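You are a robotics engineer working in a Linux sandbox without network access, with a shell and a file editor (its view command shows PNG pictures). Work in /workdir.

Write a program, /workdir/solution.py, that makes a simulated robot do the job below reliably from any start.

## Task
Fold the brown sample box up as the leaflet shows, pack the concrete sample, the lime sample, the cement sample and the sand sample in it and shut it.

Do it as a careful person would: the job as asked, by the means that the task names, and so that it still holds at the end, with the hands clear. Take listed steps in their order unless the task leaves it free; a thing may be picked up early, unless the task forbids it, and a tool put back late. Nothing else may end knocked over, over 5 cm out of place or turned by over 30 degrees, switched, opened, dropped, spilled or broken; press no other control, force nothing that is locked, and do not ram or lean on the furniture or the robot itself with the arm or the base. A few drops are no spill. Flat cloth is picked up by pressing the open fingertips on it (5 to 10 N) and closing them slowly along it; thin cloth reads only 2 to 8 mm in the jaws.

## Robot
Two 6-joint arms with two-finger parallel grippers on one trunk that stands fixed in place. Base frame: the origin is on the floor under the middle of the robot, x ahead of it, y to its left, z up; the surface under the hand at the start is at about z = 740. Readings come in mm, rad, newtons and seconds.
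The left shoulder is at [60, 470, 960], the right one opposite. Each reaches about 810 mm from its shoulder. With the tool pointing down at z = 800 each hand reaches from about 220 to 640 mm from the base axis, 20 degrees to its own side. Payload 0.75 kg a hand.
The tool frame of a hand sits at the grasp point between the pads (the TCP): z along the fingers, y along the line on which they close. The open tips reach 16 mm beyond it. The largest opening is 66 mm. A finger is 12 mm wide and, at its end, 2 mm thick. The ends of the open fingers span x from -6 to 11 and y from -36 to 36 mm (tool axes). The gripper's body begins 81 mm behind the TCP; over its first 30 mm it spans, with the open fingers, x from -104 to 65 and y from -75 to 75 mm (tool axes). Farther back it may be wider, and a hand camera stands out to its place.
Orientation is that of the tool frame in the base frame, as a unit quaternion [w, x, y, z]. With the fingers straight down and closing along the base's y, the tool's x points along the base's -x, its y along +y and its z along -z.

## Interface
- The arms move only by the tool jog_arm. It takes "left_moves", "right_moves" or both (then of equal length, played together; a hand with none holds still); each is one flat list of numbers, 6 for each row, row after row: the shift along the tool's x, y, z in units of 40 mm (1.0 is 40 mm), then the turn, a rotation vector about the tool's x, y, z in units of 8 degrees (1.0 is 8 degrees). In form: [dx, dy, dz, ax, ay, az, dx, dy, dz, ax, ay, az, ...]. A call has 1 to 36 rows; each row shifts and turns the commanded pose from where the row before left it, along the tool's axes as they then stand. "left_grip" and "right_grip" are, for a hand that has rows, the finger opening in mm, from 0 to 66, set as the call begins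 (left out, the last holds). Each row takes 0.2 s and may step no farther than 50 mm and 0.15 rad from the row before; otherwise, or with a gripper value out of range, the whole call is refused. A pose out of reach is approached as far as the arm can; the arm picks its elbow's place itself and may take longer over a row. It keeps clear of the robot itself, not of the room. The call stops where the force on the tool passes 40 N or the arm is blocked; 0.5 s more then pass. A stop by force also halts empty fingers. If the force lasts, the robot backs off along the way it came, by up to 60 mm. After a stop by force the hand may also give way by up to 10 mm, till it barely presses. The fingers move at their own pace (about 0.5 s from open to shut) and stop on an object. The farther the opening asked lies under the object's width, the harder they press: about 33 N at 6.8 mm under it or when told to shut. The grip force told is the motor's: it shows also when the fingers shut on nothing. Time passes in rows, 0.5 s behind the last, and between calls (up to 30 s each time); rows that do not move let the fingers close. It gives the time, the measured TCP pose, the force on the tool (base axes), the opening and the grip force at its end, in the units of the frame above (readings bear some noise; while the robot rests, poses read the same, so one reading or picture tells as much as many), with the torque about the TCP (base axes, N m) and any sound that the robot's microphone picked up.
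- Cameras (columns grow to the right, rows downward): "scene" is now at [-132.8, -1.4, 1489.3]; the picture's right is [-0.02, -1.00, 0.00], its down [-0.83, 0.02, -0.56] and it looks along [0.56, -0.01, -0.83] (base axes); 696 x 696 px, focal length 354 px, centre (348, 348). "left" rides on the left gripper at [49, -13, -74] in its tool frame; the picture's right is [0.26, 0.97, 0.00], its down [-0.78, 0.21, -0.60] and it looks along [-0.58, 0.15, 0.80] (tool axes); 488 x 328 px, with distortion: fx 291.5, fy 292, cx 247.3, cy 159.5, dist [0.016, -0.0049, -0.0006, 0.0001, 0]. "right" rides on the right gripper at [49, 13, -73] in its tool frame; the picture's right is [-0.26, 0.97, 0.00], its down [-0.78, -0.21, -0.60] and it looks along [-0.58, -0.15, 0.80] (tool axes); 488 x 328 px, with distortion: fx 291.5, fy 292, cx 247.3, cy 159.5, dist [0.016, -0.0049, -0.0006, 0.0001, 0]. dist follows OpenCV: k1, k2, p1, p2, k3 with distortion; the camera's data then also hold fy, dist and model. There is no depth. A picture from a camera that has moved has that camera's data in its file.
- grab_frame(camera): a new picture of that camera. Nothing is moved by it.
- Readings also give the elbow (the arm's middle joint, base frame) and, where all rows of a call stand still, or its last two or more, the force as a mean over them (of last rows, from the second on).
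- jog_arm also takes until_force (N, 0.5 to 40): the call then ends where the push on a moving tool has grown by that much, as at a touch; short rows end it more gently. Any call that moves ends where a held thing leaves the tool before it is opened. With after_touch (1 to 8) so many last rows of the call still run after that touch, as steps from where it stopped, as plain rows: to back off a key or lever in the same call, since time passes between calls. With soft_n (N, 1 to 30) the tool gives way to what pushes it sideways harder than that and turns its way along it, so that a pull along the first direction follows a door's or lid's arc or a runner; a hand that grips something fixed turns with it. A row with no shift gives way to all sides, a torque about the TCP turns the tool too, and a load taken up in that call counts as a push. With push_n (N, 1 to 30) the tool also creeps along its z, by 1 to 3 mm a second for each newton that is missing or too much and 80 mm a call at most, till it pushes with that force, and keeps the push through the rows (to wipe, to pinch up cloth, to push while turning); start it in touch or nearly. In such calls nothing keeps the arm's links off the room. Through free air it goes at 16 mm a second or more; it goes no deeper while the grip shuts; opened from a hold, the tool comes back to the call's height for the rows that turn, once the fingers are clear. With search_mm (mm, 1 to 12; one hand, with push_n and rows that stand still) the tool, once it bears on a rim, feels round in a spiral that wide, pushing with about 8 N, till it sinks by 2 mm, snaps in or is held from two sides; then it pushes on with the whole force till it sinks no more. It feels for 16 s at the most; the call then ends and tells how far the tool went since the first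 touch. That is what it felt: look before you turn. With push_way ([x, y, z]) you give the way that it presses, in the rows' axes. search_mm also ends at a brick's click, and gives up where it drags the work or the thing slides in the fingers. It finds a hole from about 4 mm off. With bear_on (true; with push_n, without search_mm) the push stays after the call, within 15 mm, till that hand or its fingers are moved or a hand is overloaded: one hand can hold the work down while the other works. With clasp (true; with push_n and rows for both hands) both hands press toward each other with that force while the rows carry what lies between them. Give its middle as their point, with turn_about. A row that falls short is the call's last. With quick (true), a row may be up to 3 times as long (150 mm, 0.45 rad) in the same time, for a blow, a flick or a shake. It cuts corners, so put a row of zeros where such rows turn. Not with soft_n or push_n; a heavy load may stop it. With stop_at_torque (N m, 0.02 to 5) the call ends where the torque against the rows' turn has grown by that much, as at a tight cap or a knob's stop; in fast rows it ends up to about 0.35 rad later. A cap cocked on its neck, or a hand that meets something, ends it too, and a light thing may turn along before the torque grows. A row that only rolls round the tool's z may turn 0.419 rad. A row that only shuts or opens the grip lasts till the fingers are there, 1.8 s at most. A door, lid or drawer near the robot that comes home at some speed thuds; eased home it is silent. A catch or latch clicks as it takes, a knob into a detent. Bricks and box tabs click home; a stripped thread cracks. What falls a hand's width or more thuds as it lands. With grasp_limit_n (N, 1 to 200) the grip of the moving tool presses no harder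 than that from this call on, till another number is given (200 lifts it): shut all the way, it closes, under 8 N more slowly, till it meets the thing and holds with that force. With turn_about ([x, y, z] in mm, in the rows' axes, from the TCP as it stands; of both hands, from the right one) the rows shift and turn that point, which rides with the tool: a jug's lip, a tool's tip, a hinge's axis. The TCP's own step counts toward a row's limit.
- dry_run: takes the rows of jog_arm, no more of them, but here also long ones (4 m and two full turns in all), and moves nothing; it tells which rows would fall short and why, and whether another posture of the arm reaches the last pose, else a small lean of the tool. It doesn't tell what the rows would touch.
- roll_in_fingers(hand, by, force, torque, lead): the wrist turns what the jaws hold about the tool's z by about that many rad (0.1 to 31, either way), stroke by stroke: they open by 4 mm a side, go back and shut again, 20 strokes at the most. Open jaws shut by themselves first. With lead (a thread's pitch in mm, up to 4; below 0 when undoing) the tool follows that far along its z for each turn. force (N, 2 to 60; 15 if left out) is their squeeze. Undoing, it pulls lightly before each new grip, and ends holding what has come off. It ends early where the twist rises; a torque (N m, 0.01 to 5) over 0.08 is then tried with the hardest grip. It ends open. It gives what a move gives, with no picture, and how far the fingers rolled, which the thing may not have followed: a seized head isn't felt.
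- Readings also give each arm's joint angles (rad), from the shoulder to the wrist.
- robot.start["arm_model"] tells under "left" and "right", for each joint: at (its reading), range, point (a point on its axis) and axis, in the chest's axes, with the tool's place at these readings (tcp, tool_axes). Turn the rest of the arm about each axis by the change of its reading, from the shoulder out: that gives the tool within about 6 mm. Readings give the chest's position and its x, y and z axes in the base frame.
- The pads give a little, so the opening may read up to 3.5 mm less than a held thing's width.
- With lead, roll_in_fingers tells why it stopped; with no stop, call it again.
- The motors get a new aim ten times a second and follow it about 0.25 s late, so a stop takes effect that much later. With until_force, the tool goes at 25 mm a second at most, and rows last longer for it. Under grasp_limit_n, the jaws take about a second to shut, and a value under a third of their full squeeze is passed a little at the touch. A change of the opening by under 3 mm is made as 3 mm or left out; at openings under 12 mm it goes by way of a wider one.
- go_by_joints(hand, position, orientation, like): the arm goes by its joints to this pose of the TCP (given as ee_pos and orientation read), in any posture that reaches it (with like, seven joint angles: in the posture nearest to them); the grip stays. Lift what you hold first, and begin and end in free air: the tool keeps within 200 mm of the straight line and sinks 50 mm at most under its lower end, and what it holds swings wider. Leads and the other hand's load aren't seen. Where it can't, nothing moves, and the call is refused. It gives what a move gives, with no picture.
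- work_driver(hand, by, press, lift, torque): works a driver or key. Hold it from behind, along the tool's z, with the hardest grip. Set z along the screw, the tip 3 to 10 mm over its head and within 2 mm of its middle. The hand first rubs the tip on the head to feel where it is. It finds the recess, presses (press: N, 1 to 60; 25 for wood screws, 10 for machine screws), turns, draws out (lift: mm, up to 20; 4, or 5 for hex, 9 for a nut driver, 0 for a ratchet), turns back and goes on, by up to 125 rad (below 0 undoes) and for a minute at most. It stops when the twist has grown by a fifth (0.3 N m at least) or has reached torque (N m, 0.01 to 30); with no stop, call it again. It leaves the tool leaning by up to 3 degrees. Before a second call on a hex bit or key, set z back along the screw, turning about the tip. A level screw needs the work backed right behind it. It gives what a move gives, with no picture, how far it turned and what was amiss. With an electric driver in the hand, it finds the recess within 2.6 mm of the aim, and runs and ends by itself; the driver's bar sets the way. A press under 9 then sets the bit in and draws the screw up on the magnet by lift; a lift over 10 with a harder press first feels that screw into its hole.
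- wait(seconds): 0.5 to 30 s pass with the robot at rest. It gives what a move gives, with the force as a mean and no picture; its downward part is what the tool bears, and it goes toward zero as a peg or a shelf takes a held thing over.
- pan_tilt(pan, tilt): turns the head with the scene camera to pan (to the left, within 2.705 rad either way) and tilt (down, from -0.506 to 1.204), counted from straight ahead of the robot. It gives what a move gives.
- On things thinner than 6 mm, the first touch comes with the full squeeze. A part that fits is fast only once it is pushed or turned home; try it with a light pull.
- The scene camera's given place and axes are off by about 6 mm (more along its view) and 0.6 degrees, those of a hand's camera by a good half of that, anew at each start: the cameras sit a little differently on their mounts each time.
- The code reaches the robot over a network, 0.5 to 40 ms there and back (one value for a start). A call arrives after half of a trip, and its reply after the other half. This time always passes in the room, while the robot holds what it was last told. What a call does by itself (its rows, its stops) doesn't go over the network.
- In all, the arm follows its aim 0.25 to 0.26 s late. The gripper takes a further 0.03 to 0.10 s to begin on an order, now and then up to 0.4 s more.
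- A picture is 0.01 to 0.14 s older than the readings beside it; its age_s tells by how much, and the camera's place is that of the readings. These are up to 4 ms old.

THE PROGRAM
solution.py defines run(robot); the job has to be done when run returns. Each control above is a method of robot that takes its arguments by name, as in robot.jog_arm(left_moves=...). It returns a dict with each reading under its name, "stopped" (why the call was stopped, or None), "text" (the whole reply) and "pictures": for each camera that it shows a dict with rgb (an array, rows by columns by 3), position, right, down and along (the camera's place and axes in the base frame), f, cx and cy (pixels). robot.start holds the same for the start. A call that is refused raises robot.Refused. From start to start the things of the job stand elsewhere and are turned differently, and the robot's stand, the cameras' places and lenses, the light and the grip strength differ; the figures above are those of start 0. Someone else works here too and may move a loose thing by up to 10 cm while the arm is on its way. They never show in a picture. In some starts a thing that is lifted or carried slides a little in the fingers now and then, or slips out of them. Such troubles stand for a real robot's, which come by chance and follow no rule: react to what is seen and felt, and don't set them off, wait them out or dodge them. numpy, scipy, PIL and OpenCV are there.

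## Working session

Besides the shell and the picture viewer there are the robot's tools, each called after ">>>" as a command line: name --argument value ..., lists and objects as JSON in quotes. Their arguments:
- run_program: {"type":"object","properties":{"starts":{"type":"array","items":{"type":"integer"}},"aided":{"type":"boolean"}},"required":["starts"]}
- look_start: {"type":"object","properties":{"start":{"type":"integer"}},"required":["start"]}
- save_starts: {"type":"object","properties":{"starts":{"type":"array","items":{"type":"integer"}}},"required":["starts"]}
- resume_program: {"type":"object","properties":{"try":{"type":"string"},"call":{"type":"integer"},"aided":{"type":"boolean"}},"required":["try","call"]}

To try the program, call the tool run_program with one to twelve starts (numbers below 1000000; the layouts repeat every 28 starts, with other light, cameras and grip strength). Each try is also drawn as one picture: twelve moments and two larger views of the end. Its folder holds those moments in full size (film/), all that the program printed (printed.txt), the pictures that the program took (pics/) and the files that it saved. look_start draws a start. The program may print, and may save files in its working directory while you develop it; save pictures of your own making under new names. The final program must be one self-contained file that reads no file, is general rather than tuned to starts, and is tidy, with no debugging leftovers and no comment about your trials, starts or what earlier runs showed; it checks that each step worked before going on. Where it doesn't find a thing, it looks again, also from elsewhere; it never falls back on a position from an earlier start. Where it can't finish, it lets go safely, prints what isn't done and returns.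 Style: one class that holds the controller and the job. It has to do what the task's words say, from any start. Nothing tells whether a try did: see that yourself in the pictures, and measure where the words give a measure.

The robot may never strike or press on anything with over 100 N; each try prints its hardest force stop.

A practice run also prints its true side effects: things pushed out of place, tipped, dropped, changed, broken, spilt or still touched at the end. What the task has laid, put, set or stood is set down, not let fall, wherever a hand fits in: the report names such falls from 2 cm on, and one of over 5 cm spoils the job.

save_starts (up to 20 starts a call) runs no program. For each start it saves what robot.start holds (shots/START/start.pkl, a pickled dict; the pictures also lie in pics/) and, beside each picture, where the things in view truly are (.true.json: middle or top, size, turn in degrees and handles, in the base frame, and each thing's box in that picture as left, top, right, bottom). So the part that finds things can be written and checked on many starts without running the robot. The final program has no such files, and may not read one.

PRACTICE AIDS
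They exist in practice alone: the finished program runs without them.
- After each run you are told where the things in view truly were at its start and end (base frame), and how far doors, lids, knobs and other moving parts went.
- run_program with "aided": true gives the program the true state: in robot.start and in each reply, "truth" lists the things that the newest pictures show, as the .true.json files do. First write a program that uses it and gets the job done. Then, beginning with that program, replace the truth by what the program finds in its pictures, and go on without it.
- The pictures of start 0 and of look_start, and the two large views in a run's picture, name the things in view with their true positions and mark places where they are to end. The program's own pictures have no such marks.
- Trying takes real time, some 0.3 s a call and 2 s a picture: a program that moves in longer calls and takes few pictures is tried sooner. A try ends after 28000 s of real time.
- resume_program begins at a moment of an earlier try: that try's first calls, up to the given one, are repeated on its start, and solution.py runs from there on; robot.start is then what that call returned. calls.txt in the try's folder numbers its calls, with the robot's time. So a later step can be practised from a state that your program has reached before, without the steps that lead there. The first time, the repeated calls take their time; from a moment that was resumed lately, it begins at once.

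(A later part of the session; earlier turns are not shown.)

```bash
cd /workdir && cat src/e_tools.py src/f_carry.py
```

```text
    # ---------------------------------------------------------------- working on the box

    def aim(self, point, axes, offset=TIP, force=ZERO):
        """An aim given in the box frame."""
        return self.at(*point), self.box_axes() @ axes, np.array(offset, float), self.box_axes() @ force

    def point_of(self, hand):
        """Where the tool's aimed point truly is."""
        tcp, axes = self.true_pose(hand)
        return tcp + axes @ self.aimed[hand][2]

    def own_side(self, hand):
        """The direction in the box frame that points to the hand's own side."""
        return -V if hand == self.front_hand else V

    def near_side(self):
        """The sign of u on the box's side that is nearer to the robot."""
        return -1 if abs(wrap(self.box[2])) < 90 else 1

    def least_lean(self, hand, aims_at, lean=0, reach=REACH):
        """The least lean, from this one on, at which the hand reaches all of aims_at(lean)."""
        while lean < 46 and max(self.stretch(hand, aim) for aim in aims_at(lean)) > reach:
            lean += 2
        return lean

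    def come_down(self, hand, aim, width, tolerance=4):
        """Go to an aim in free air from above."""
        self.travel({hand: aim}, {hand: width})
        if not self.holding_down:
            self.confirm_box(tolerance)
        self.move({hand: aim})
        self.settle(hand)

    def confirm_box(self, tolerance):
        """Make sure that the box still lies where it was last seen."""
        before = self.box.copy()
        if self.track([self.look('scene')]) < .6 or abs((self.box - before) * [1, 1, 2]).max() > tolerance:
            raise RuntimeError('the box has moved')

    def hold_down(self, hand, u, v, lean, force=18):
        """Keep the box in place with the shut fingertips of one hand."""
        def press(lean, z=CARD, force=0):
            return self.aim((u, v, z), leaning(towards, lean), (8, 0, 16), -UP * force)

        for inwards in np.arange(0, 1, .1):
            towards = unit(self.own_side(hand) + U * self.near_side() * inwards)
            if self.stretch(hand, press(44)) < REACH - 20:
                break
        lean = self.least_lean(hand, lambda lean: [press(lean)], lean, REACH - 20)
        self.bear_down(hand, press(lean, CARD, force))

    def bear_down(self, hand, aim, width=0):
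        """Set the fingertips down on an aim, and keep the box in place with its force."""
        self.park(*(set(HANDS) - {hand}))
        self.come_down(hand, (aim[0] + 17 * UP, *aim[1:3], ZERO), width)
        self.move({hand: [(aim[0] + UP, *aim[1:3], ZERO), aim]}, step=8)
        self.holding_down = hand, aim
        self.confirm_box(8)

    def finger(self, hand, v, z, width, tilt, push=0., lift=0.):
        """An aim on the box's middle line for a hand whose fingers close along v, with its top tilted to its
        own side. It is for the point between the tips that lies `width` / 2 towards that side."""
        outwards = self.own_side(hand)
        axes = leaning(U * self.near_side(), 0, outwards, tilt)
        return self.aim((0, v, z), axes, (2.5, width / 2 * np.sign(axes[:, 1] @ outwards), 16), UP * lift - outwards * push)

    def braced(self, force):
        """The holding hand's aim, with this force in the box frame besides its press."""
        hand, (point, axes, offset, press) = self.holding_down
        return {hand: (point, axes, offset, press + self.box_axes() @ force)}

    def lift_off(self, *hands):
        """Ease off sideways first, so that nothing is flung or dragged, then lift the hands."""
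        paths = {}
        for hand in hands:
            point, axes, offset, force = self.aimed[hand]
            self.trim[hand] = np.zeros(6)
            rest = np.r_[self.point_of(hand)[:2], point[2]], axes, offset
            paths[hand] = [(*rest, force * UP), (*rest, ZERO), self.above((*rest, ZERO), point[2] - TABLE + 25)]
        self.move(paths, step=15)
        if self.holding_down and self.holding_down[0] in hands:
            self.holding_down = None

    def clear_view(self):
        """Let go of the box, park both hands and take a scene picture."""
        if self.holding_down:
            self.lift_off(self.holding_down[0])
        self.park(*HANDS)
        return self.look('scene')

    def inspect(self, hand, u, v, way=None, elevation=56, distance=250):
        """A picture of a place on the box from a hand's camera that stands this way from it, by default
        on the hand's own side. Where the hand cannot get such a view, the scene camera's has to do."""
        way = self.own_side(hand) if way is None else way
        bearing = self.box[2] + np.degrees(np.arctan2(way[1], way[0]))
        for lower in range(0, 31, 3):
            aim = self.viewing_aim(hand, self.at(u, v, 20), bearing, elevation - lower, distance + 5 * lower)
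            if self.at_ease(hand, aim, 10):
                self.travel({hand: aim}, {hand: OPEN}, height=min(aim[0][2] - TABLE, 110))
                self.wait(.5)
                return self.look(hand)
        return self.look('scene')

    def disagreement(self, views, options):
        """For each option (box pose, folds): the area in mm2 on which it is at odds with the views."""
        wrong = np.zeros(len(options))
        frames = [panel_frames(*option) for option in options]
        for view in views:
            points = np.vstack([on_panels(frame, RIM_PANEL[::4], RIM[::4, :3]) for frame in frames])
            size = np.array(view['card'].shape[::-1])
            low, high = (np.clip(bound(project(view, points), 0), 0, size - 1).astype(int) for bound in (np.min, np.max))
            stride = 1 if view['camera'] == 'scene' else 3
            pixels = np.mgrid[low[0]:high[0]:stride, low[1]:high[1]:stride].reshape(2, -1).T
            card = np.clip(view['card'][pixels[:, 1], pixels[:, 0]] * 1.3 - .15, 0, 1)
            known = np.isfinite(card) & ~view['burnt'][pixels[:, 1], pixels[:, 0]]
            pixels, card = pixels[known], card[known]
            area = (stride * np.linalg.norm(self.at(0, 0, 0) - view['eye']) / view['focal'][0]) ** 2
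            wrong += [abs(shows_card(view, frame, pixels) - card).sum() * area for frame in frames]
        return wrong

    def measure(self, views, *names):
        """Find the angles of these folds, which may be far from what is expected of them."""
        self.track(views)
        for name in names:
            angles = np.r_[self.folds.get(name, 0), np.arange(0, 121, 12)]
            wrong = self.disagreement(views, [(self.box, {**self.folds, name: angle}) for angle in angles])
            self.folds[name] = angles[np.argmin(wrong + 2 * abs(angles - angles[0]))]
        return self.track(views, names)

    def locate_box(self, view, least=.5):
        """Find the box anew, also if it has been pushed away."""
        if self.track([view], shift=6) > .8:
            return
        if not any(angle > 20 for angle in self.folds.values()):
            share = self.find_blank(view)
        else:
            for span, twist in ((80, 24), (40, 12), (20, 6), (10, 3)):
                poses = [self.box + np.multiply(step, [span, span, twist]) for step in np.array([*np.ndindex(3, 3, 3)]) - 1]
                self.box = poses[self.disagreement([view], [(pose, self.folds) for pose in poses]).argmin()]
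            share = self.track([view], shift=10, radii=(20, 12, 6, 3))
        if share < least:
            raise RuntimeError('the box is not where it can be made out')

    def back_is_up(self):
        return sum(self.folds.get(name, 0) for name in BACK) > 35

    def working_pose(self, edge):
        """Where the box should lie for work on a card's edge this far beyond its middle line: the least
        and the greatest x, and y and yaw. A near edge lies well on the table, or well over its rim."""
        yaw = 0 if self.near_side() < 0 else 180
        y = (10 if self.back_is_up() else 65) * SIDE[self.front_hand]
        needed = np.array([[u, y + v * cos_sin(yaw)[0], TABLE + z] for v in (-150, 0, 150, 280)
                           for u, z in ((150, 0), (208, 80))]) - (0 if edge > 0 else 30 * U)
        high = next((x for x in range(440, 300, -4) if self.leaflet_gap(needed + x * U).min() > 12), 300)
        low = max(394, self.table_edge + 90)
        if edge > 0 or self.back_is_up():
            high = min(high, max(low + 12, 414))
        elif edge < 0 and self.table_edge - edge > 406:
            high = min(high, self.table_edge - edge - 12)
            low = min(low, high - 12)
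        elif edge < 0:
            low = max(low, self.table_edge - edge + 14)
        if low + 12 > high:
            low = high - 12 if edge > 0 else low if edge < 0 else max(high - 12, 376)
        return low, max(high, low + 12), y, yaw

    def bring_box(self, edge=0):
        """Slide the box to where the next fold has room."""
        for _ in range(6):
            self.locate_box(self.clear_view())
            low, high, y, yaw = self.working_pose(edge)
            if low - 2 <= self.box[0] <= high + 2 and abs(self.box[1] - y) < 18 and abs(wrap(self.box[2] - yaw)) < 4.5:
                if not self.clear_space(self.box):
                    return
                continue
            goal = np.array([low + 6, y, self.box[2] + wrap(yaw - self.box[2])])
            if not self.clear_space(goal):
                (self.drag_box if self.folds.get('inner wall') == 90 else self.slide_box)(goal)
        raise RuntimeError('the box does not stay where it is put')

    def drag_box(self, goal):
        """Take the box by its double front wall, and draw it to a pose."""
        def pinch(pose):
            self.box = pose
            return self.finger(hand, -67.5, 26, 0, 8)

        hand, start = self.front_hand, self.box
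        self.come_down(hand, pinch(start), 28)
        self.move({hand: pinch(start)}, {hand: 0}, rows=6, grasp_limit_n=15)
        self.move({hand: [pinch(start + (goal - start) * t) for t in np.linspace(0, 1, 6)]}, step=10)
        self.lead(hand, [pinch(goal)] * 2)
        self.move({hand: pinch(goal)}, {hand: 0}, rows=4, grasp_limit_n=4)
        self.move({hand: pinch(goal)}, {hand: 28}, rows=3, grasp_limit_n=200)
        self.move({hand: self.above(pinch(goal), 80)}, step=15)

    def slide_box(self, goal, press=6., friction=.5):
        """Slide the box to a pose with one hand on its floor and one on its lid."""
        start, end = self.box.copy(), goal
        spots = {self.front_hand: -10 * V, self.lid_hand: 190 * V}

        def touch(hand, pose, z=CARD, force=ZERO):
            def leaned(lean):
                return point, turn(np.cross(UP, SHOULDER[hand] - point), lean) @ upright, TIP, force

            axes = turn(UP, pose[2])
            point = np.array([*pose[:2], TABLE + z]) + axes @ spots[hand]
            upright = leaning(axes @ U * self.near_side(), 0)
            return leaned(self.least_lean(hand, lambda lean: [leaned(lean)], 10, REACH - 25))

        def both(pose, z=CARD + 1, force=0.):
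            return {hand: touch(hand, pose, z, -UP * force) for hand in HANDS}

        def drag(hand):
            pull = unit(touch(hand, end)[0] - touch(hand, start)[0] + 1e-6) * friction
            return [touch(hand, start + (end - start) * t, CARD + 1, (pull - UP) * press) for t in np.linspace(0, 1, 6)]

        self.travel(both(start), dict.fromkeys(HANDS, 0))
        self.confirm_box(8)
        self.move(both(start, 20))
        self.settle(*HANDS)
        self.move(both(start), step=8)
        self.move(both(start, force=press))
        for _ in range(5):
            self.move({hand: drag(hand) for hand in HANDS}, step=8)
            self.box = goal.copy()
            self.locate_box(self.look('scene'), .3)
            miss = goal - self.box
            miss[2] = wrap(miss[2])
            if (abs(miss) < (5, 10, 2.5)).all() or (abs(miss) > (40, 40, 18)).any():
                break
            start, end = end, end + .8 * miss
        self.lift_off(*HANDS)

    # ---------------------------------------------------------------- the samples

    def see_samples(self, view):
        """Update the places of all samples; one that is not seen is looked for with a hand's camera."""
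        for name in self.to_pack:
            place = self.find_sample(view, name)
            if place is not None:
                place = self.find_sample(view, name, place, 15)
            self.samples[name] = self.search_sample(name) if place is None else place

    def search_sample(self, name):
        for hand in HANDS:
            for x, y in ((400, 420), (520, 280), (400, 80)):
                target = np.array([x, SIDE[hand] * y, TABLE])
                self.travel({hand: self.backed(self.grip_aim(target, self.bearing(hand, target), 0), 170, 110)}, {hand: OPEN})
                self.wait(.5)
                place = self.find_sample(self.look(hand), name, target, 170)
                if place is not None:
                    self.park(hand)
                    return place
            self.park(hand)
        raise RuntimeError(f'the {name} is not to be seen')

    @staticmethod
    def in_box_frame(pose, place):
        return (turn(UP, pose[2]).T @ np.r_[place[:2] - pose[:2], 0])[:2]

    def in_the_way(self, place, goal, margin=0):
        """Whether a sample at this place would be met by the box on its way to a pose, or by the hands there."""
        poses = [self.box + (goal - self.box) * t for t in np.linspace(0, 1, 5)]
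        areas = [(pose, 170, -200, 320) for pose in poses] + [(goal, 215, -255, 335), (goal, 80, -325, 335)]
        if self.back_is_up():
            areas = [(pose, 140, -125, 170) for pose in poses]
        for pose, half, front, back in areas:
            u, v = self.in_box_frame(pose, place)
            if abs(u) < half + margin and front - margin < v < back + margin:
                return True
        return False

    def clear_space(self, goal):
        """Set aside the samples that are in the way of folding the box at this pose. Tells if there were any."""
        self.see_samples(self.look('scene'))
        names = [name for name in self.to_pack if self.in_the_way(self.samples[name], goal) and not self.packed(name)]
        for name in sorted(names, key=lambda name: -abs(self.samples[name][1])):
            self.set_aside(name, goal)
        return bool(names)

    def set_aside(self, name, goal):
        """Move a sample to the nearest free spot that is within easy reach and out of the way."""
        place = self.samples[name]
        hand = HANDS[int(place[1] < 0)]
        spots = table_grid(np.arange(max(280, self.table_edge + 50), 620, 15), SIDE[hand] * np.arange(200, 505, 15))
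        spots = [spot for spot in spots.reshape(-1, 3)
                 if not self.in_the_way(spot, goal, 22) and self.leaflet_gap(spot[None])[0] > 90
                 and np.linalg.norm((spot - SHOULDER[hand])[:2]) < 550
                 and all(np.linalg.norm(spot[:2] - other[:2]) > 95 for key, other in self.samples.items() if key != name)]
        if not spots:
            raise RuntimeError(f'there is no room to set the {name} aside')
        self.carry(hand, name, min(spots, key=lambda spot: np.linalg.norm(spot[:2] - place[:2])), range(0, 360, 15))

    @staticmethod
    def grip_aim(place, bearing, lean):
        """The aim for gripping a sample that stands on this point."""
        return place + 19 * UP, leaning(np.r_[cos_sin(bearing), 0], lean), TIP - 7 * UP, ZERO

    def plan_carry(self, hand, name, source, goal, goal_bearings):
        """The hand's lean, and its bearings for taking a sample and for setting it down; None if there are none."""
        others = np.array([[*place[:2], TABLE + 25, 36 if key == CONCRETE else 24]
                           for key, place in self.samples.items() if key != name])

        def cost(place, bearing, lean, width):
            aim = self.grip_aim(place, bearing, lean)
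            q = self.joints_for(hand, aim)
            if q is None or abs(q[5]) > 2.7 or q[4] < .3 or self.stretch(hand, self.above(aim)) > REACH - 10:
                return np.inf
            cloud = self.hand_cloud(hand, aim, width)
            gap = min((np.linalg.norm(cloud[:, None] - others[:, :3], axis=2) - others[:, 3]).min(), self.card_gap(cloud))
            return (abs(wrap(bearing - self.bearing(hand, place))) / 10 + abs(lean) / 2 + 40 * max(abs(q[3]) - 1.2, 0)
                    + 4 * max(12 - gap, 0) + 5 * max(25 - self.clearance(hand, aim, width), 0))

        bearings = self.samples[name][2] + np.array([0, 180]) if name == CONCRETE else range(0, 360, 15)
        plans = []
        for lean in range(-24, 49, 8):
            take = min((cost(source, bearing, lean, OPEN), bearing) for bearing in bearings)
            put = min((cost(goal, bearing, lean, 52), bearing) for bearing in goal_bearings)
            plans.append((take[0] + put[0], lean, take[1], put[1]))
        return None if np.isinf(min(plans)[0]) else min(plans)[1:]

    def draw_nearer(self, hand, name):
        """Press on the top of a sample that stands too far out to be gripped, and slide it towards the shoulder."""
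        def press(lean, shift, z=0, force=ZERO):
            return top + way * shift + UP * z, leaning(way, lean), TIP + 5.5 * U, force

        top = np.r_[self.samples[name][:2], TABLE + (BLOCK[2] if name == CONCRETE else JAR_HEIGHT)]
        way = (SHOULDER[hand] - top) * [1, 1, 0]
        if np.linalg.norm(way) < 540:
            raise RuntimeError(f'the {name} is out of reach')
        way = unit(way)
        press = partial(press, self.least_lean(hand, lambda lean: [self.above(press(lean, 0))], 10, REACH - 20))
        self.travel({hand: press(0, 20)}, {hand: 0})
        self.move({hand: press(0, 20)})
        self.settle(hand)
        self.move({hand: [press(0), press(0, 0, -5 * UP), press(55, 0, 2 * way - 5 * UP), press(55), press(55, 40)]}, step=8)
        self.samples[name][:2] += 50 * way[:2]

    def reach_for(self, hand, name, goal, goal_bearings):
        """Bring the open hand right over a sample, also if that is moved meanwhile. Gives the aims for
        taking it and for setting it down."""
        for _ in range(6):
            expected = self.samples[name]
            plan = self.plan_carry(hand, name, np.r_[expected[:2], TABLE], goal, goal_bearings)
            if plan is None:
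                self.draw_nearer(hand, name)
                continue
            lean, bearing, goal_bearing = plan
            over = self.backed(self.grip_aim(np.r_[expected[:2], TABLE], bearing, lean), 50, 25)
            self.travel({hand: over}, {hand: OPEN})
            self.move({hand: over})
            self.settle(hand)
            place = self.find_sample(self.look(hand), name, expected, 110)
            if place is None:
                raise RuntimeError(f'the {name} is no longer where it was')
            self.samples[name] = place
            twist = wrap(2 * (place[2] - bearing)) / 2 * (name == CONCRETE)
            if np.linalg.norm(place[:2] - expected[:2]) < 8 and abs(twist) < 10:
                return self.grip_aim(np.r_[place[:2], TABLE], bearing + twist, lean), self.grip_aim(goal, goal_bearing, lean)
        raise RuntimeError(f'the {name} does not stay in its place')

    def carry(self, hand, name, goal, goal_bearings):
        """Take a sample, carry it low, and set it down on the goal."""
        self.park(*(set(HANDS) - {hand}))
        take, put = self.reach_for(hand, name, goal, goal_bearings)
        self.move({hand: [self.backed(take, 32), take]}, step=10)
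        if self.point_of(hand)[2] > take[0][2] + 9:
            raise RuntimeError(f'a finger has come down on the {name}')
        self.move({hand: take}, {hand: 0}, rows=6, grasp_limit_n=20)
        width = self.reading[hand + '_width']
        if abs(width + 1.5 - (BLOCK[1:] if name == CONCRETE else np.array([2 * JAR_RADIUS]))).min() > 4.5:
            raise RuntimeError(f'the {name} is not in the fingers')
        self.in_hand = hand
        self.move({hand: self.above(take, CARRY_HEIGHT)}, step=15)
        self.trim[hand] = np.zeros(6)
        self.move({hand: self.route(hand, [put], CARRY_HEIGHT)}, step=25)
        self.settle(hand)
        if self.reading[hand + '_width'] < width - 6:
            self.in_hand = None
            raise RuntimeError(f'the {name} has slipped out')
        self.move({hand: (put[0] + 14 * UP, *put[1:])}, step=10)
        self.settle(hand)
        self.move({hand: (*put[:3], -UP)}, step=4)
        self.move({hand: self.aimed[hand]}, {hand: width + 10}, rows=3, grasp_limit_n=200)
        self.in_hand = None
        self.move({hand: self.above(put, 80)}, step=15)
        self.samples[name] = np.r_[goal[:2], np.degrees(np.arctan2(*put[1][1::-1, 0]))]

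    def packed(self, name):
        u, v = self.in_box_frame(self.box, self.samples[name])
        return abs(u) < 72 and -50 < v < 50

    def pack(self):
        """Set the samples in two rows, each hand filling the row on its own side, the block first."""
        for _ in range(len(SAMPLES) + 3):
            self.bring_box()
            loose = [name for name in SAMPLES if not self.packed(name)]
            if not loose:
                self.to_pack = ()
                return
            name = loose[0]
            hand = HANDS[int(self.samples[name][1] < self.at(0, 50, 0)[1])]
            taken = [self.in_box_frame(self.box, self.samples[key]) for key in SAMPLES if key not in loose]
            rows = (-21, 27) if name == CONCRETE else (-23, 33)
            cells = [(u * self.near_side(), v) for v in rows[::1 if hand == self.front_hand else -1] for u in (37, -40)]
            free = [cell for cell in cells if all(np.linalg.norm(other - cell) > 35 for other in taken)]
            if not free:
                raise RuntimeError(f'there is no room in the box for the {name}')
            if np.linalg.norm(self.samples[name][:2] - SHOULDER[hand][:2]) > 620:
                self.set_aside(name, self.box)
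            bearings = self.box[2] + np.arange(0, 360, 180 if name == CONCRETE else 15)
            self.carry(hand, name, self.at(*free[0], CARD), bearings)
        raise RuntimeError('the samples do not all stand in the box')
```

```bash
cd /workdir && cat src/g_fold.py
```

```text
    # ---------------------------------------------------------------- folding

    @staticmethod
    def hinge_of(name):
        """The middle of a flat panel's hinge, and the way out from it."""
        _, (u, v), way, _ = PANELS[name]
        return np.array([u, 183 if name[0] == 'wing' else v, 0.]), np.array([*way, 0.])

    def inspect_panel(self, hand, name, upright=False):
        """A picture along a panel's hinge: a flat one to show how far it has risen, or, of an upright
        panel, one from a little inside, so that its edge stands against the table."""
        hinge, outwards = self.hinge_of(name)
        way = self.own_side(hand) - .4 * outwards * U * upright
        u, v, _ = hinge + self.own_side(hand) * (25 if upright else 55)
        return self.inspect(hand, u, v, way, 56 if upright else 40)

    def panel_finger(self, hand, name):
        """Gives the maker of aims for an open finger outside a panel: so far out from the panel's
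        hinge and so high, pulling inwards and lifting with these forces."""
        hinge, outwards = self.hinge_of(name)
        towards = np.cross(UP, outwards)
        towards *= np.sign(towards @ self.box_axes().T @ (SHOULDER[hand] - self.at(*hinge)))

        def finger(lean, tilt, out, z, pull=0., lift=0., more_tilt=0.):
            axes = leaning(towards, lean, outwards, tilt + more_tilt)
            offset = (2.5 + min(5.5, .55 * lean), OPEN / 2 * np.sign(axes[:, 1] @ outwards), 16)
            return self.aim(hinge + outwards * out + UP * z, axes, offset, UP * lift - outwards * pull)

        for tilt in (12, 9, 6, 3):
            lean = self.least_lean(hand, lambda lean: [finger(lean, tilt, out, 0) for out in (54, -30)])
            outermost = finger(lean, tilt, 62, 0)
            if self.joints_for(hand, outermost) is not None and self.stretch(hand, outermost) < REACH + 20:
                break
        return partial(finger, lean, tilt)

    @staticmethod
    def crease_load(angle, lever):
        """The force that it takes to bend a crease to this angle."""
        return (1.2 * angle + 18) / lever

    def swing_edge(self, hand, name, width, last, push):
        """Press a finger against a panel's edge, and take that along by friction up to an angle."""
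        finger, outwards = self.panel_finger(hand, name), self.hinge_of(name)[1]
        rest = np.clip(self.folds.get(name, 0), 0, last)
        overlap = min(width * cos_sin(rest)[1], 13)
        push *= np.interp(overlap, (2, 6, 11), (1, .5, .25))
        # The front wall's bent top overhangs: there the finger starts farther out and keeps off the table.
        ahead, low, down = (50, 2, 0) if name == 'front wall' and width < 50 else (6, -1, -2 * (overlap < 5))

        def on_edge(angle, load):
            c, s = cos_sin(angle)
            return finger(c * width - overlap / 5, s * width - overlap + low, c * push + s * load, c * load - s * push)

        out, z = width * cos_sin(rest) + [0, low - overlap]
        self.come_down(hand, finger(out + ahead, z + 12 - low), OPEN)
        self.move({hand: [finger(out + 6, z), finger(out + 6, z, 0, 2 * down)]}, step=6)
        self.move({hand: on_edge(rest, down), **self.braced(outwards * max(push - 3.5, 2))}, step=2, force_step=2)
        self.move({hand: [on_edge(angle, 1.25 * self.crease_load(angle, width))
                          for angle in [*np.arange(rest + 5, last - 2, 5), last]]}, step=3.5)
        return finger

    def raise_panel(self, hand, name, width, radius, angles, dwell, push=6.5, most=np.inf):
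        """Lift a panel by its edge until it stays high enough for a finger to get under it. Then bend it over
        at `radius` from its hinge through these angles, but no farther once it pushes back with `most`, and
        keep it there for `dwell` seconds, so that it springs back to the angle wanted."""
        def under(angle, share=1):
            (c, s), load = cos_sin(angle), share * self.crease_load(angle, radius)
            return finger(radius * c + 2 * s, radius * s - 2 * c + 1.5, load * s, load * c,
                          np.interp(angle, (60, 140), (0, 12)))

        for more in (0, 1, 2, 3, 4):
            if self.folds.get(name, 0) >= 14:
                break
            finger = self.swing_edge(hand, name, width, 50 if self.folds.get(name, 0) > 5 else 45, push + more)
            away = (width + 40, 20) if name == 'front wall' else (width + 8, width + 4)
            self.move({hand: finger(*away), **self.braced(ZERO)}, step=6)
            self.folds[name] = 15
            self.measure([self.inspect_panel(hand, name), self.look('scene')], name)
        if self.folds[name] < 10:
            raise RuntimeError('the finger slips off the edge of the card')
        finger = self.swing_edge(hand, name, width, 65, push)
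        for top in angles:
            self.lead(hand, [under(top)])
            if top > 130 and -unit(under(top)[3]) @ self.reading[hand + '_contact_force'] > most:
                break
        if top > 160:
            self.move({hand: finger(-radius, 5, 2, -12, 12)}, step=4)
        for part in range(0, dwell, 30):
            self.wait(min(dwell - part, 30))
        self.trim[hand] = np.zeros(6)
        self.move({hand: [under(angle, 0) for angle in np.arange(top - 15, 59, -15)]
                   + [finger(width * .7 + 8, radius), finger(width * .7 + 8, 90)], **self.braced(ZERO)}, step=12)

    def check_fold(self, hand, name, least):
        self.locate_box(scene := self.clear_view())
        self.measure([scene, self.inspect_panel(hand, name, True)], name)
        if self.folds[name] < least:
            raise RuntimeError('the card has sprung back too far')

    def fold_side(self, far):
        """Raise the near (-1) or the far (1) side."""
        s = -far * self.near_side()
        self.bring_box(far * 135.5)
        name, = self.folding = [('side', s)]
        self.hold_down(self.lid_hand, -50 * s, 10, 38)
        self.raise_panel(self.front_hand, name, 44, 31, (75, 90, 105, 118, 128, 134, 137, 140, 143, 146), 60, most=9)
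        self.folds[name] = 83
        self.check_fold(self.front_hand, name, 78)

    def fold_ear(self, hand, name):
        """Swing an ear of a side in with the open fingers, then pinch it against the side to crease it."""
        along, outwards, gap = self.own_side(hand), U * name[1], 22 if hand == self.front_hand else 15

        def finger(out, ahead, width, tilt=0, z=12, lean=None):
            axes = leaning(along, leaned if lean is None else lean, outwards, tilt)
            return self.aim(outwards * (91.5 + out) + along * (68.2 + ahead) + UP * z, axes,
                            (2.5, width / 2 * np.sign(axes[:, 1] @ outwards), 16))

        def swung(angle, radius, width, tilt=0):
            c, s = cos_sin(angle)
            return finger(2 * c - radius * s, radius * c + 7 * s, width, tilt)

        leaned = self.least_lean(hand, lambda lean: [finger(22, 44, OPEN, 8, lean=lean), finger(-25, -30, -OPEN, lean=lean),
                                                     finger(4, -30, 15, lean=lean)], 22)
        if self.folds[name] < 32:
            back = max(-self.folds[name], 0)
            self.come_down(hand, finger(24 + .7 * back, 44 - .3 * back, OPEN, 8), OPEN)
            self.move({hand: [swung(angle, 43, OPEN, 8) for angle in range(-20 * int(back / 20), 81, 20)]}, step=8)
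            self.move({hand: [finger(-42, 64, 46, 4), finger(-2, 64, -46), finger(-2, 36, -46)]}, {hand: 46}, step=20)
        else:
            self.come_down(hand, finger(4, 36, -46), 46)
        self.move({hand: [swung(angle, 38, -OPEN) for angle in (25, 45, 65, 80, 100, 120, 135)]}, {hand: OPEN}, step=8)
        self.move({hand: finger(3 - gap, -27, -gap)}, {hand: gap}, step=12)
        self.wait(3)
        self.move({hand: finger(-30, -24, -56)}, {hand: 56}, step=12)
        self.move({hand: [finger(-38, 12, -56), finger(-38, 20, -56, z=90)]}, step=20)
        self.folds[name] = 85

    def fold_ears(self, hand):
        """Fold the two ears on this hand's end of the box. A back ear that stands out would block the back wall."""
        self.folding = []
        self.bring_box()
        if hand == self.front_hand:
            self.hold_down(self.lid_hand, 0, 100, 38, 12)
        else:
            self.hold_down(self.front_hand, 0, -50, 40, 12)
        for s in (1, -1):
            name, square = (('front ear', s), 74) if hand == self.front_hand else (('back ear', s), 86)
            for least in (square, square, square, 70):
                if self.see_ear(hand, name) >= least:
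                    break
                self.fold_ear(hand, name)
            else:
                raise RuntimeError('an ear has sprung back')

    def see_ear(self, hand, name):
        """Find an ear's angle. It stands in front of other card, so it is told by its dark cut edge."""
        way = self.own_side(hand) - .45 * name[1] * U
        view = self.inspect(hand, 72 * name[1], 92 * way[1], way)
        self.track([view], [('side', name[1])])
        dark = cv2.morphologyEx(view['rgb'][..., 1], cv2.MORPH_BLACKHAT, np.ones((7, 7)))
        dark = cv2.GaussianBlur(np.minimum(dark, .2), (0, 0), 1.5)
        top = (RIM_PANEL == list(PANELS).index(name)) & (abs(RIM[:, 0]) > 124)

        def darkness(angle):
            points = on_panels(panel_frames(self.box, {**self.folds, name: angle}), RIM_PANEL[top], RIM[top, :3])
            return np.nan_to_num(sample(dark, project(view, points))).mean()

        angles = np.arange(-44, 121, 4)
        wrong = self.disagreement([view], [(self.box, {**self.folds, name: angle}) for angle in angles])
        self.folds[name] = angles[np.argmax([darkness(angle) for angle in angles] - wrong / 1e4)]
        return self.folds[name]

    def front_edge(self):
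        """The place (v, z) of the inner wall's edge."""
        angles = np.cumsum([self.folds.get(name, 0) for name in FRONT])
        out, z = cos_sin(angles) @ FRONT_WIDTHS
        return -71.6 - out, z

    def lift_end(self, hand, length, top, least_tilt, push):
        """Lift all the flat panels on a hand's end of the box by their edge, up to the angle `top`,
        so that they stay a little off the table."""
        def finger(out, z, *forces, angle=0):
            return self.finger(hand, outwards[1] * (71.7 + out), z, OPEN, max(15 - 1.1 * angle, least_tilt), *forces)

        def on_edge(angle, push, lift):
            c, s = cos_sin(angle)
            return finger(c * (length - angle / 12), s * length - 1, c * push + s * lift, c * lift - s * push, angle=angle)

        outwards = self.own_side(hand)
        self.come_down(hand, finger(length + 6, 12), OPEN)
        self.move({hand: [finger(length + 6, -1, 0, lift) for lift in (0, -3)]}, step=6)
        self.move({hand: on_edge(0, push, -2), **self.braced(outwards * push / 2)}, step=2, force_step=2)
        self.move({hand: [on_edge(angle, push, 1) for angle in top * np.linspace(.15, 1, 10) ** 1.7]}, step=7)
        self.move({hand: [on_edge(.7 * top, push, 0), on_edge(.4 * top, push / 2, 0), finger(length + 13, 50)],
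                   **self.braced(ZERO)}, step=12)

    def straddle(self, pairs, *forces):
        """Lead the front hand's outer and inner fingertip through these pairs of places (v, z)."""
        hand = self.front_hand
        for outer, inner in pairs:
            across = np.subtract(inner, outer)
            aim = self.finger(hand, *np.add(inner, outer) / 2, 0, np.degrees(np.arctan2(*across[::-1])), *forces)
            self.make_up(hand)
            self.move({hand: aim}, {hand: np.hypot(*across)}, step=4, rows=2)
        self.trim[hand] = np.zeros(6)

    def crease_wall_top(self):
        """Press the front wall down with the inner finger while the outer one keeps the wall's top up.
        Of the two creases that lie close together there, this breaks the right one."""
        v, z = self.front_edge()
        self.folds['front wall'] = slope = np.degrees(np.arctan2(z, -71.6 - v))
        self.swing_edge(self.front_hand, 'front wall', np.hypot(z, v + 71.6), max(slope + 8, 55), 6)
        self.straddle((((-123, 40), (-70, 51)), ((-123, 22), (-86, 29)), ((-122, 14), (-93, 19)), ((-121, 9), (-98, 12)),
                       ((-119, 5), (-102, 5)), ((-117, 6), (-105, 4)), ((-115, 7), (-106, 4))), 0, -1)
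        self.wait(3)
        self.straddle((((-135, 12), (-100, 12)), ((-155, 40), (-100, 40)), ((-155, 85), (-100, 85))))
        self.folds.update({'front wall': 8, 'wall top': 45})

    def roll_front(self):
        """Stand the front wall up with the outer finger. Then roll the inner wall over the ears with the
        inner one, and pinch the double wall. Bent over any sooner, it would drag the ears along."""
        hand, finger = self.front_hand, partial(self.finger, self.front_hand)

        def under(angle):
            (c, s), load = cos_sin(angle), 1.2 * self.crease_load(angle, 28)
            return finger(-71.6 - 28 * c - 2 * s, 28 * s - 2 * c + 1.5, OPEN, 58, load * s, load * c)

        self.come_down(hand, finger(min(self.front_edge()[0], -108) - 12, 14, OPEN, 58), OPEN)
        self.move({hand: [finger(-100, 14, OPEN, 58), under(50), under(65)]}, step=5)
        self.lead(hand, [under(80), under(90), under(92)])
        self.straddle((((-73, 26), (-44, 69)), ((-73, 24), (-41, 60)), ((-73, 21), (-39, 52)), ((-73, 18), (-38, 44)),
                       ((-73, 15), (-38, 36)), ((-73, 12), (-39, 27)), ((-73, 11), (-43, 19)), ((-73, 11), (-48, 13))), 4, -1)
        for width in (21, 17, 13, 9):
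            self.move({hand: finger(width / 2 - 73, 11 - width / 6, 0, 0)}, {hand: width}, step=4, rows=2)
        if self.reading[hand + '_width'] > 24:
            raise RuntimeError('the inner wall has not rolled in')
        self.pinch_front()

    def pinch_front(self):
        """Pinch the double wall and rock the hand, which draws the inner wall's tabs down into their slots."""
        hand, pinch = self.front_hand, partial(self.finger, self.front_hand, -68.5, 11, 0)
        for _ in range(5):
            self.move({hand: pinch(8)}, {hand: 15 if self.reading[hand + '_width'] < 11 else 0}, rows=3)
            self.move({hand: [pinch(8), pinch(-2)]}, {hand: 0}, rows=4)
            if self.clicks >= 2:
                break
        if self.reading[hand + '_width'] > 16:
            raise RuntimeError('the inner wall is caught on the floor')
        for limit in (15, 8, 4):
            self.move({hand: pinch(0)}, {hand: 0}, rows=4, grasp_limit_n=limit)
        self.move({hand: pinch(0)}, {hand: self.reading[hand + '_width'] + 15}, rows=3, grasp_limit_n=200)
        self.move({hand: self.above(pinch(0), 80)}, step=15)

    def choose_shape(self, views, names, shapes):
        """Find the angles of the named folds, starting from those shapes that agree best with the views.
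        Returns how well the views confirm them."""
        options, fits = [(self.box, self.folds | dict(zip(names, angles))) for angles in shapes], []
        for i in self.disagreement(views, options).argsort()[:3]:
            self.box, self.folds = options[i]
            share = self.track(views, names)
            fits.append((share, self.box, self.folds))
        merit = [fit[0] for fit in fits] / (self.disagreement(views, [fit[1:] for fit in fits]) + 1)
        share, self.box, self.folds = fits[merit.argmax()]
        return share

    def see_front(self):
        """Find how far the front wall has got. It stays upright only once the inner wall is rolled in."""
        views = [self.inspect(self.front_hand, 0, -100), self.look('scene')]
        if 'inner wall' not in self.folds:
            self.choose_shape(views, FRONT[:2], ((0, 0), (0, 25), (0, 48), (25, 0), (25, 48), (44, 0), (44, 48)))
            return
        self.choose_shape(views, FRONT, ((44, 48, 0), (50, 48, 28), (50, 52, 60), (90, 90, 90)))
        if self.folds['front wall'] > 72:
            self.folds.update(dict.fromkeys(FRONT, 90))
            self.track(views)

    def click_front(self):
        """Press the top of the double wall, then over each of its tabs, until both have clicked into the floor."""
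        hand = self.front_hand

        def press(u, z, force=0):
            return self.aim((u, -65, z), leaning(-V, -4), TIP, -UP * force)

        self.locate_box(self.clear_view())
        for u in (0, 40, -40):
            self.come_down(hand, press(u, 58), 40, 8)
            self.move({hand: press(u, 47)}, step=5)
            for force in (5, 10, 15, 20):
                self.move({hand: press(u, 46, force)}, rows=2)
            self.move({hand: [press(u, 47), press(u, 90)]})
            if self.clicks >= 2:
                return

    def fold_front(self):
        """Raise the front wall, roll its top and the inner wall over the ears, and click the tabs home."""
        self.folding = FRONT
        self.bring_box()
        self.hold_down(self.lid_hand, 0, 55, 44)
        for push in (5.5, 6.5, 7.5, 8.5):
            if self.front_edge()[1] < 8 and 'inner wall' not in self.folds:
                self.lift_end(self.front_hand, 91.1, 48, -6, push)
                self.see_front()
        if self.front_edge()[1] >= 8 and self.folds['wall top'] < 42 and 'inner wall' not in self.folds:
            self.crease_wall_top()
            self.see_front()
        if self.folds['wall top'] < 38 and 'inner wall' not in self.folds:
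            raise RuntimeError('the top of the front wall is not creased')
        if self.folds['front wall'] < 35:
            self.raise_panel(self.front_hand, 'front wall', 45, 32, (78, 78), 1)
            self.see_front()
            if self.folds['front wall'] < 25:
                raise RuntimeError('the front wall has not come up')
        if self.folds.setdefault('inner wall', 0) != 90:
            self.roll_front()
            self.folds.update(dict.fromkeys(FRONT, 90))
        elif self.clicks < 2:
            self.come_down(self.front_hand, self.finger(self.front_hand, -66, 11, 0, 0), 34)
            self.pinch_front()
        self.click_front()
        self.see_front()
        if self.folds['inner wall'] != 90 or self.clicks < 2:
            raise RuntimeError('the tabs of the inner wall are not home')

    def fold_wing(self, far):
        """Raise the lid's near (-1) or far (1) wing."""
        s = -far * self.near_side()
        self.bring_box(far * 123.5)
        name, = self.folding = [('wing', s)]
        self.hold_down(self.front_hand, -35 * s, 166, 44)
        self.raise_panel(self.lid_hand, name, 36.5, 21, (*range(75, 151, 15), 168, 168), 2, 8.5)
        self.folds[name] = 90
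        self.check_fold(self.lid_hand, name, 88)

    def hold_floor(self):
        self.bear_down(self.front_hand, self.finger(self.front_hand, -20, CARD, 0, 20, 0, -15))

    def see_flap(self):
        """Find the flap's angle, and those of the creases that it hangs on."""
        views = [self.inspect(self.lid_hand, 0, 230), self.look('scene')]
        self.choose_shape(views, BACK + ['flap'], np.array([*np.ndindex(4, 3, 5)]) * (8, 8, 20))

    def bend_flap(self):
        """Pinch the flap by its faces, and turn it over about its crease."""
        hand, (v, z) = self.lid_hand, self.lid_end()
        slope = self.folds['back wall'] + self.folds['lid']
        first = min(90 - slope - self.folds['flap'], 52)

        def pinch(tilt, v=v, z=max(z, 22)):
            return self.backed(self.finger(hand, v, z, 0, tilt), 9)

        self.come_down(hand, self.backed(pinch(first), 50), OPEN)
        self.move({hand: pinch(first)}, step=10)
        self.move({hand: pinch(first)}, {hand: 0}, rows=5)
        self.move({hand: [pinch(tilt, 246, 14) for tilt in np.linspace(first - 10, -20, 6)]}, step=8)
        self.lead(hand, [pinch(-25, 246, 14)] * 2)
        self.wait(10)
        self.trim[hand] = np.zeros(6)
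        self.move({hand: pinch(32 - slope)}, step=8)
        self.move({hand: [self.aimed[hand], self.backed(self.aimed[hand], 55)]}, {hand: 30}, step=12, rows=2)

    def fold_flap(self):
        """The flap is too stiff to be lifted by its edge alone: lift the lid, and take it from there."""
        self.folding = BACK + ['flap']
        self.bring_box()
        self.hold_floor()
        for push in (4, 5, 6, 7):
            if self.lid_end()[1] < 12 and self.folds.get('flap', 0) < 15:
                self.lift_end(self.lid_hand, 210.3, 35, 15, push)
                self.see_flap()
        if self.folds['flap'] < 45:
            self.bend_flap()
            self.see_flap()
        if self.folds['flap'] < 45:
            raise RuntimeError('the flap has not come up')
```

```bash
cd /workdir && cat src/h_shut.py src/x_run.py; cat tmp/leafview.py | head -40; cat job.py
```

```text
    # ---------------------------------------------------------------- the lid

    def behind_lid(self, wall, lid, along, width, tilt, force):
        """An aim for a fingertip of the lid hand on the back of the lid, `along` from its hinge,
        with the back wall and the lid at these angles over the table."""
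        way, normal = cos_sin(lid), cos_sin(lid + 90)
        v, z = np.array([71.7, CARD / 2]) + 43.1 * cos_sin(wall) + along * way - normal * CARD / 2
        return self.finger(self.lid_hand, v, z, width, tilt, -force * normal[0], force * normal[1])

    def lid_end(self):
        """The place (v, z) of the crease between the lid and its flap."""
        wall = self.folds.get('back wall', 0)
        return np.array([71.7, 0]) + 43.1 * cos_sin(wall) + 133 * cos_sin(wall + self.folds.get('lid', 0))

    def see_lid(self, views):
        """Find the angles of the back wall and the lid, which may be far from what is expected of them."""
        sprung = [(wall, lid) for wall in range(0, 57, 14) for lid in range(0, 57, 14)]
        return self.choose_shape(views, BACK, sprung + [(28, 76), (50, 76), (70, 30), (70, 70), (75, 90), (88, 78), (88, 92)])

    def raise_back_wall(self):
        """Get a finger under the lid and push it up, until the back wall stands against the ears."""
        hand = self.lid_hand

        def under(angle, share):
            bend = self.folds.get('lid', 0)
            lid = angle + bend + share * (.64 * max(bend, 0) + 10)
            return self.behind_lid(angle, lid, 112, OPEN, np.interp(angle, (30, 90), (45, 30)), 1.2 * share)

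        self.folding = BACK
        if self.folds['back wall'] > 25 and self.back_is_up():
            return
        self.bring_box()
        self.hold_floor()
        v, z = self.lid_end()
        self.come_down(hand, self.finger(hand, v + 32, max(z - 20, 12), OPEN, 45), OPEN)
        self.move({hand: [self.finger(hand, v + ahead, max(z - 25, z / 3, 4), OPEN, 45) for ahead in (10, -18)]}, step=8)
        rest = self.folds.get('back wall', 0)
        self.move({hand: [under(angle, min((angle - rest) / 15, 1)) for angle in np.linspace(rest + 5, 70, 7)]}, step=8)
        self.lead(hand, [under(angle, 1) for angle in (78, 86, 91, 91)])
        self.wait(5)
        self.trim[hand] = np.zeros(6)
        self.move({hand: [under(angle, 0) for angle in (80, 65, 50, 35)] + [self.backed(under(35, 0), 90)]}, step=15)
        self.folds['back wall'] = 42
        self.see_lid([self.clear_view()])
        if not self.back_is_up():
            raise RuntimeError('the back wall has not come up')

    def cupped(self, tilt, push):
        """The lid hand's aim with its outer fingertip behind the back wall; the less it is tilted,
        the lower its inner fingertip holds the lid."""
        return self.finger(self.lid_hand, 72, min(26 + tilt / 2, 38), OPEN, tilt, push, -3)

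    def lay_lid_over(self):
        """Push the back wall upright, and the lid over the box."""
        hand, wall, bend = self.lid_hand, self.folds['back wall'], max(self.folds['lid'], 0)
        self.bear_down(self.front_hand, self.finger(self.front_hand, -65, 46, -36, 56, 0, -8), 36)
        if wall + bend < 72:
            self.come_down(hand, self.finger(hand, self.lid_end()[0] + 85, 90, -70, 45), OPEN)
            way = [self.behind_lid(angle, angle * 1.1 + bend, 105, -70, 45, 1)
                   for angle in np.linspace(wall - 10, 90, 6) if angle + bend < 100]
            way += [self.behind_lid(91, lid, along, -70, 45, 3) for lid, along in ((108, 100), (112, 58), (125, 58), (138, 58))
                    if lid > 90 + bend]
            self.move({hand: way}, step=10)
        else:
            way = [self.behind_lid(angle, angle, -7, OPEN, 56, 2) for angle in np.linspace(wall - 8, 90, 6)]
            self.come_down(hand, self.finger(hand, 165, 34, OPEN, 56), OPEN)
            self.move({hand: way + [self.cupped(48, 2)]}, step=5)
        self.lead(hand, [self.cupped(tilt, 2) for tilt in (42, 34, 29)])
        self.move({self.front_hand: [self.finger(self.front_hand, v, z, -36, 56) for v, z in ((-66, 49), (-76, 54), (-112, 60))]}, step=10)
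        self.holding_down = None
        self.folds.update({'back wall': 90, 'lid': 65, 'flap': 58})

    def lower_lid(self, tilt, angle):
        """Tilt the lid hand on until the lid is seen at this angle. Returns the hand's tilt."""
        for _ in range(4):
            self.track([self.look('scene')], ['lid', 'flap'])
            if self.folds['lid'] > angle - 2:
                break
            tilt -= .8 * min(angle - self.folds['lid'], 8)
            self.lead(self.lid_hand, [self.cupped(tilt, 2)])
        return tilt

    def tuck_flap(self, tilt):
        """Sweep the flap's edge in over the front wall, and lower it into the box along the fingers."""
        front, back = self.front_hand, self.lid_hand

        def ramp(v, z, push=0):
            return self.finger(front, v, z, -4, 35, push)

        self.move({front: ramp(-112, 66)}, {front: 0}, step=12)
        tilt = self.lower_lid(tilt, 68)
        high = np.clip(self.lid_end()[1] - 26, 52, 66)
        self.move({front: ramp(-96, high)}, step=8)
        self.settle(front)
        self.move({front: [ramp(-82, high - 2, 1), ramp(-71, 52, 3), ramp(-58, 50, 4), ramp(-55, 47, 4)],
                   back: [self.cupped(tilt, push) for push in (2, 3, 4, 4)]}, step=3, force_step=1.5)
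        self.lead(front, [ramp(-55, 47, 4)])
        for tilt in np.linspace(tilt - 4, min(tilt - 16, 10), 4):
            self.make_up(back)
            self.move({back: self.cupped(tilt, 4), front: ramp(-57, 47, 3)}, step=3)
            if self.reading[back + '_contact_force'][2] > 20:
                break
        self.trim[front] = np.zeros(6)
        self.move({front: ramp(-70, 59), back: self.cupped(tilt, 1)}, step=3, force_step=2)
        self.move({front: [ramp(-90, 70), ramp(-95, 95)]}, step=12)
        self.trim[back] = np.zeros(6)
        self.move({back: [self.finger(back, 79, 58, OPEN, 14), self.finger(back, 100, 110, OPEN, 14)]}, step=10)
        self.folds.update({'back wall': 86, 'lid': 90, 'flap': 88})

    def press_lid(self):
        """Press the lid's end flush with the walls, and give the creases time to set."""
        def press(z):
            return self.aim((0, -46, z), leaning(-V, 20), (8, 0, 16))

        hand = self.front_hand
        self.come_down(hand, press(self.lid_end()[1] + 14), 50, 9)
        for z in (60, 54, 49, 46, 45):
            self.lead(hand, [press(z)])
            if self.reading[hand + '_contact_force'][2] > 14:
                break
        self.wait(20)
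        self.lift_off(hand)
        self.folds.update({'back wall': 87, 'lid': 93})

    def lid_gape(self, views):
        """By how many degrees the lid is from lying level."""
        self.locate_box(views[0], 0)
        if self.see_lid(views) < .6:
            raise RuntimeError('the box is not where it can be made out')
        gape = 180 - self.folds['back wall'] - self.folds['lid']
        if gape < 13 and any(self.find_sample(views[0], name, self.box, 80) is not None for name in LID_COLOURS):
            raise RuntimeError('the lid does not cover the samples')
        return gape

    def tuck_flap_again(self, gape):
        """Take the lid as it lies, with the flap's edge caught on the front wall, and tuck that in."""
        self.come_down(self.front_hand, self.finger(self.front_hand, -112, 66, -4, 35), 0, 9)
        self.come_down(self.lid_hand, self.finger(self.lid_hand, 86, 44, OPEN, gape + 10), OPEN, 9)
        self.lead(self.lid_hand, [self.cupped(gape + 7, 1)])
        self.tuck_flap(gape + 7)

    def shut(self):
        """Shut the lid, and see that it stays so."""
        if not self.back_is_up():
            self.raise_back_wall()
        if (gape := self.lid_gape([self.clear_view()])) > 30:
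            self.bring_box()
            self.lay_lid_over()
            self.tuck_flap(29)
            gape = self.lid_gape([self.clear_view()])
        if gape < 13:
            self.press_lid()
            self.wait(10)
            gape = self.lid_gape([self.clear_view(), self.inspect(self.lid_hand, 0, 20, elevation=35)])
            self.park(*HANDS)
            if gape < 5 and self.folds['back wall'] > 80:
                return
        if 9 < gape <= 30:
            self.tuck_flap_again(gape)
        raise RuntimeError('the lid has not stayed shut')


    # ---------------------------------------------------------------- the job

    def let_go(self):
        """After a mishap: set down what is held, open the fingers, draw the hands back and park them."""
        if self.in_hand and self.reading[self.in_hand + '_width'] > 25:
            point, axes, offset, _ = self.aimed[self.in_hand]
            with suppress(RuntimeError):
                self.move({self.in_hand: (np.r_[point[:2], TABLE + 20], axes, offset, ZERO)}, step=5, until_force=20)
        holder = self.holding_down and self.holding_down[0]
        self.holding_down = self.in_hand = None
        for hand in sorted(HANDS, key=lambda hand: hand == holder):
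            tcp, axes = self.true_pose(hand)
            here = self.aimed[hand] = tcp + axes @ TIP, axes, TIP, ZERO
            self.trim[hand] = np.zeros(6)
            if here[0][2] < TABLE + 100 or self.card_gap(self.hand_cloud(hand, here)) < 15:
                width = self.reading[hand + '_width']
                for distance, more in ((5, 10), (20, 10), (25, OPEN)):
                    self.move({hand: self.backed(here, distance)}, {hand: min(width + more, OPEN) * (width > 3)},
                              rows=3, grasp_limit_n=200)
                self.move({hand: [self.backed(here, 45), self.above(self.backed(here, 45), 130)]}, step=15)
        self.park(*HANDS)

    def see_folding(self, scene):
        """Find how far the folds that are being made have got."""
        if self.folding == FRONT:
            self.see_front()
        elif self.folding == BACK:
            self.see_lid([scene])
        elif 'flap' in self.folding:
            self.see_flap()
        elif self.folding:
            name, = self.folding
            hand = self.lid_hand if name[0] == 'wing' else self.front_hand
            self.measure([scene, self.inspect_panel(hand, name)], name)

    def take_stock(self):
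        """After a mishap: find the box again, whose shape may have changed too."""
        scene, box, folds, found = self.look('scene'), self.box, self.folds, []
        for angles in [(), ()] + [(40, 10), (70, 30), (80, 70), (88, 92)] * (self.folding == BACK):
            if angles:
                self.box, self.folds = box, folds | dict(zip(BACK, angles))
            self.locate_box(scene, 0)
            self.see_folding(scene)
            found.append((self.track([scene]), self.box, dict(self.folds)))
            if found[-1][0] > .85:
                break
        _, self.box, self.folds = max(found, key=lambda item: item[0])

    def attempt(self, step, tries=6):
        """Do a step; if it goes wrong, let go, look and do it again. Gives the last trouble if it never works."""
        troubles, trouble = (RuntimeError, ValueError, LookupError, cv2.error, self.robot.Refused), None
        for _ in range(tries):
            try:
                if trouble:
                    self.let_go()
                if trouble and self.leaflet:
                    self.take_stock()
                step()
                return None
            except troubles as error:
                trouble = error
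        with suppress(*troubles):
            self.let_go()
        return trouble

    def steps(self):
        """The job, in the leaflet's order."""
        return [('finding the flat box', self.calibrate),
                ('raising the near side', partial(self.fold_side, -1)),
                ('raising the far side', partial(self.fold_side, 1)),
                ('folding the front ears in', lambda: self.fold_ears(self.front_hand)),
                ('folding the back ears in', lambda: self.fold_ears(self.lid_hand)),
                ('rolling the front wall over the ears', self.fold_front),
                ('raising the near wing', partial(self.fold_wing, -1)),
                ('raising the far wing', partial(self.fold_wing, 1)),
                ('raising the flap', self.fold_flap),
                ('raising the back wall', self.raise_back_wall),
                ('packing the samples', self.pack),
                ('shutting the lid', self.shut)]

    def do_job(self):
        steps = self.steps()
        for i, (_, step) in enumerate(steps):
            if trouble := self.attempt(step):
                print(f'Stopped, as {trouble}. Not done: {", ".join(name for name, _ in steps[i:])}.')
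                return
        print('The box is folded, packed and shut.')


def run(robot):
    BoxPacker(robot).do_job()
import pickle,numpy as np,cv2,sys
G={}; exec(open('solution.py').read(),G); globals().update({k:v for k,v in G.items() if not k.startswith('__')})
def load(run):
    P=pickle.load(open(f'runs/{run}/pics.pkl','rb')); S=pickle.load(open(f'runs/{run}/states.pkl','rb'))
    b=BoxPacker.__new__(BoxPacker); b.__dict__.update(pickle.loads(S[1][1]))
    p=[p for p in P if p[0]=='scene' and p[3]<=S[1][0]][-1]; b.reading=p[2]
    return b,b.view_of('scene',p[1]),[q[6]['leaflet'] for q in P if 'leaflet' in q[6]][0]
if __name__=='__main__':
    ims=[]
    for run in sys.argv[1:]:
        b,v,t=load(run)
        xs, ys = np.arange(170, 1450, 3.), np.arange(-560, 560, 4.)
        c=np.nan_to_num(sample(v['rgb'], project(v, table_grid(xs, ys))))
        im=np.uint8(np.clip(c*140,0,255))[::-1,::-1,::-1].copy(); w=(c.min(2)>1.15)[::-1,::-1]
        raw=cv2.resize(np.uint8(v['raw'])[130:400,220:480,::-1],(280,427))
        ims.append(np.hstack([raw,im,np.dstack([w*255]*3).astype(np.uint8)]))
    cv2.imwrite('tmp/m.png',np.vstack([np.hstack(ims[i:i+2]) for i in range(0,len(ims),2)]))
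def run(robot):
    s=Dev(robot); s.split=()
    s.go([f for _,f in s.steps()])
```

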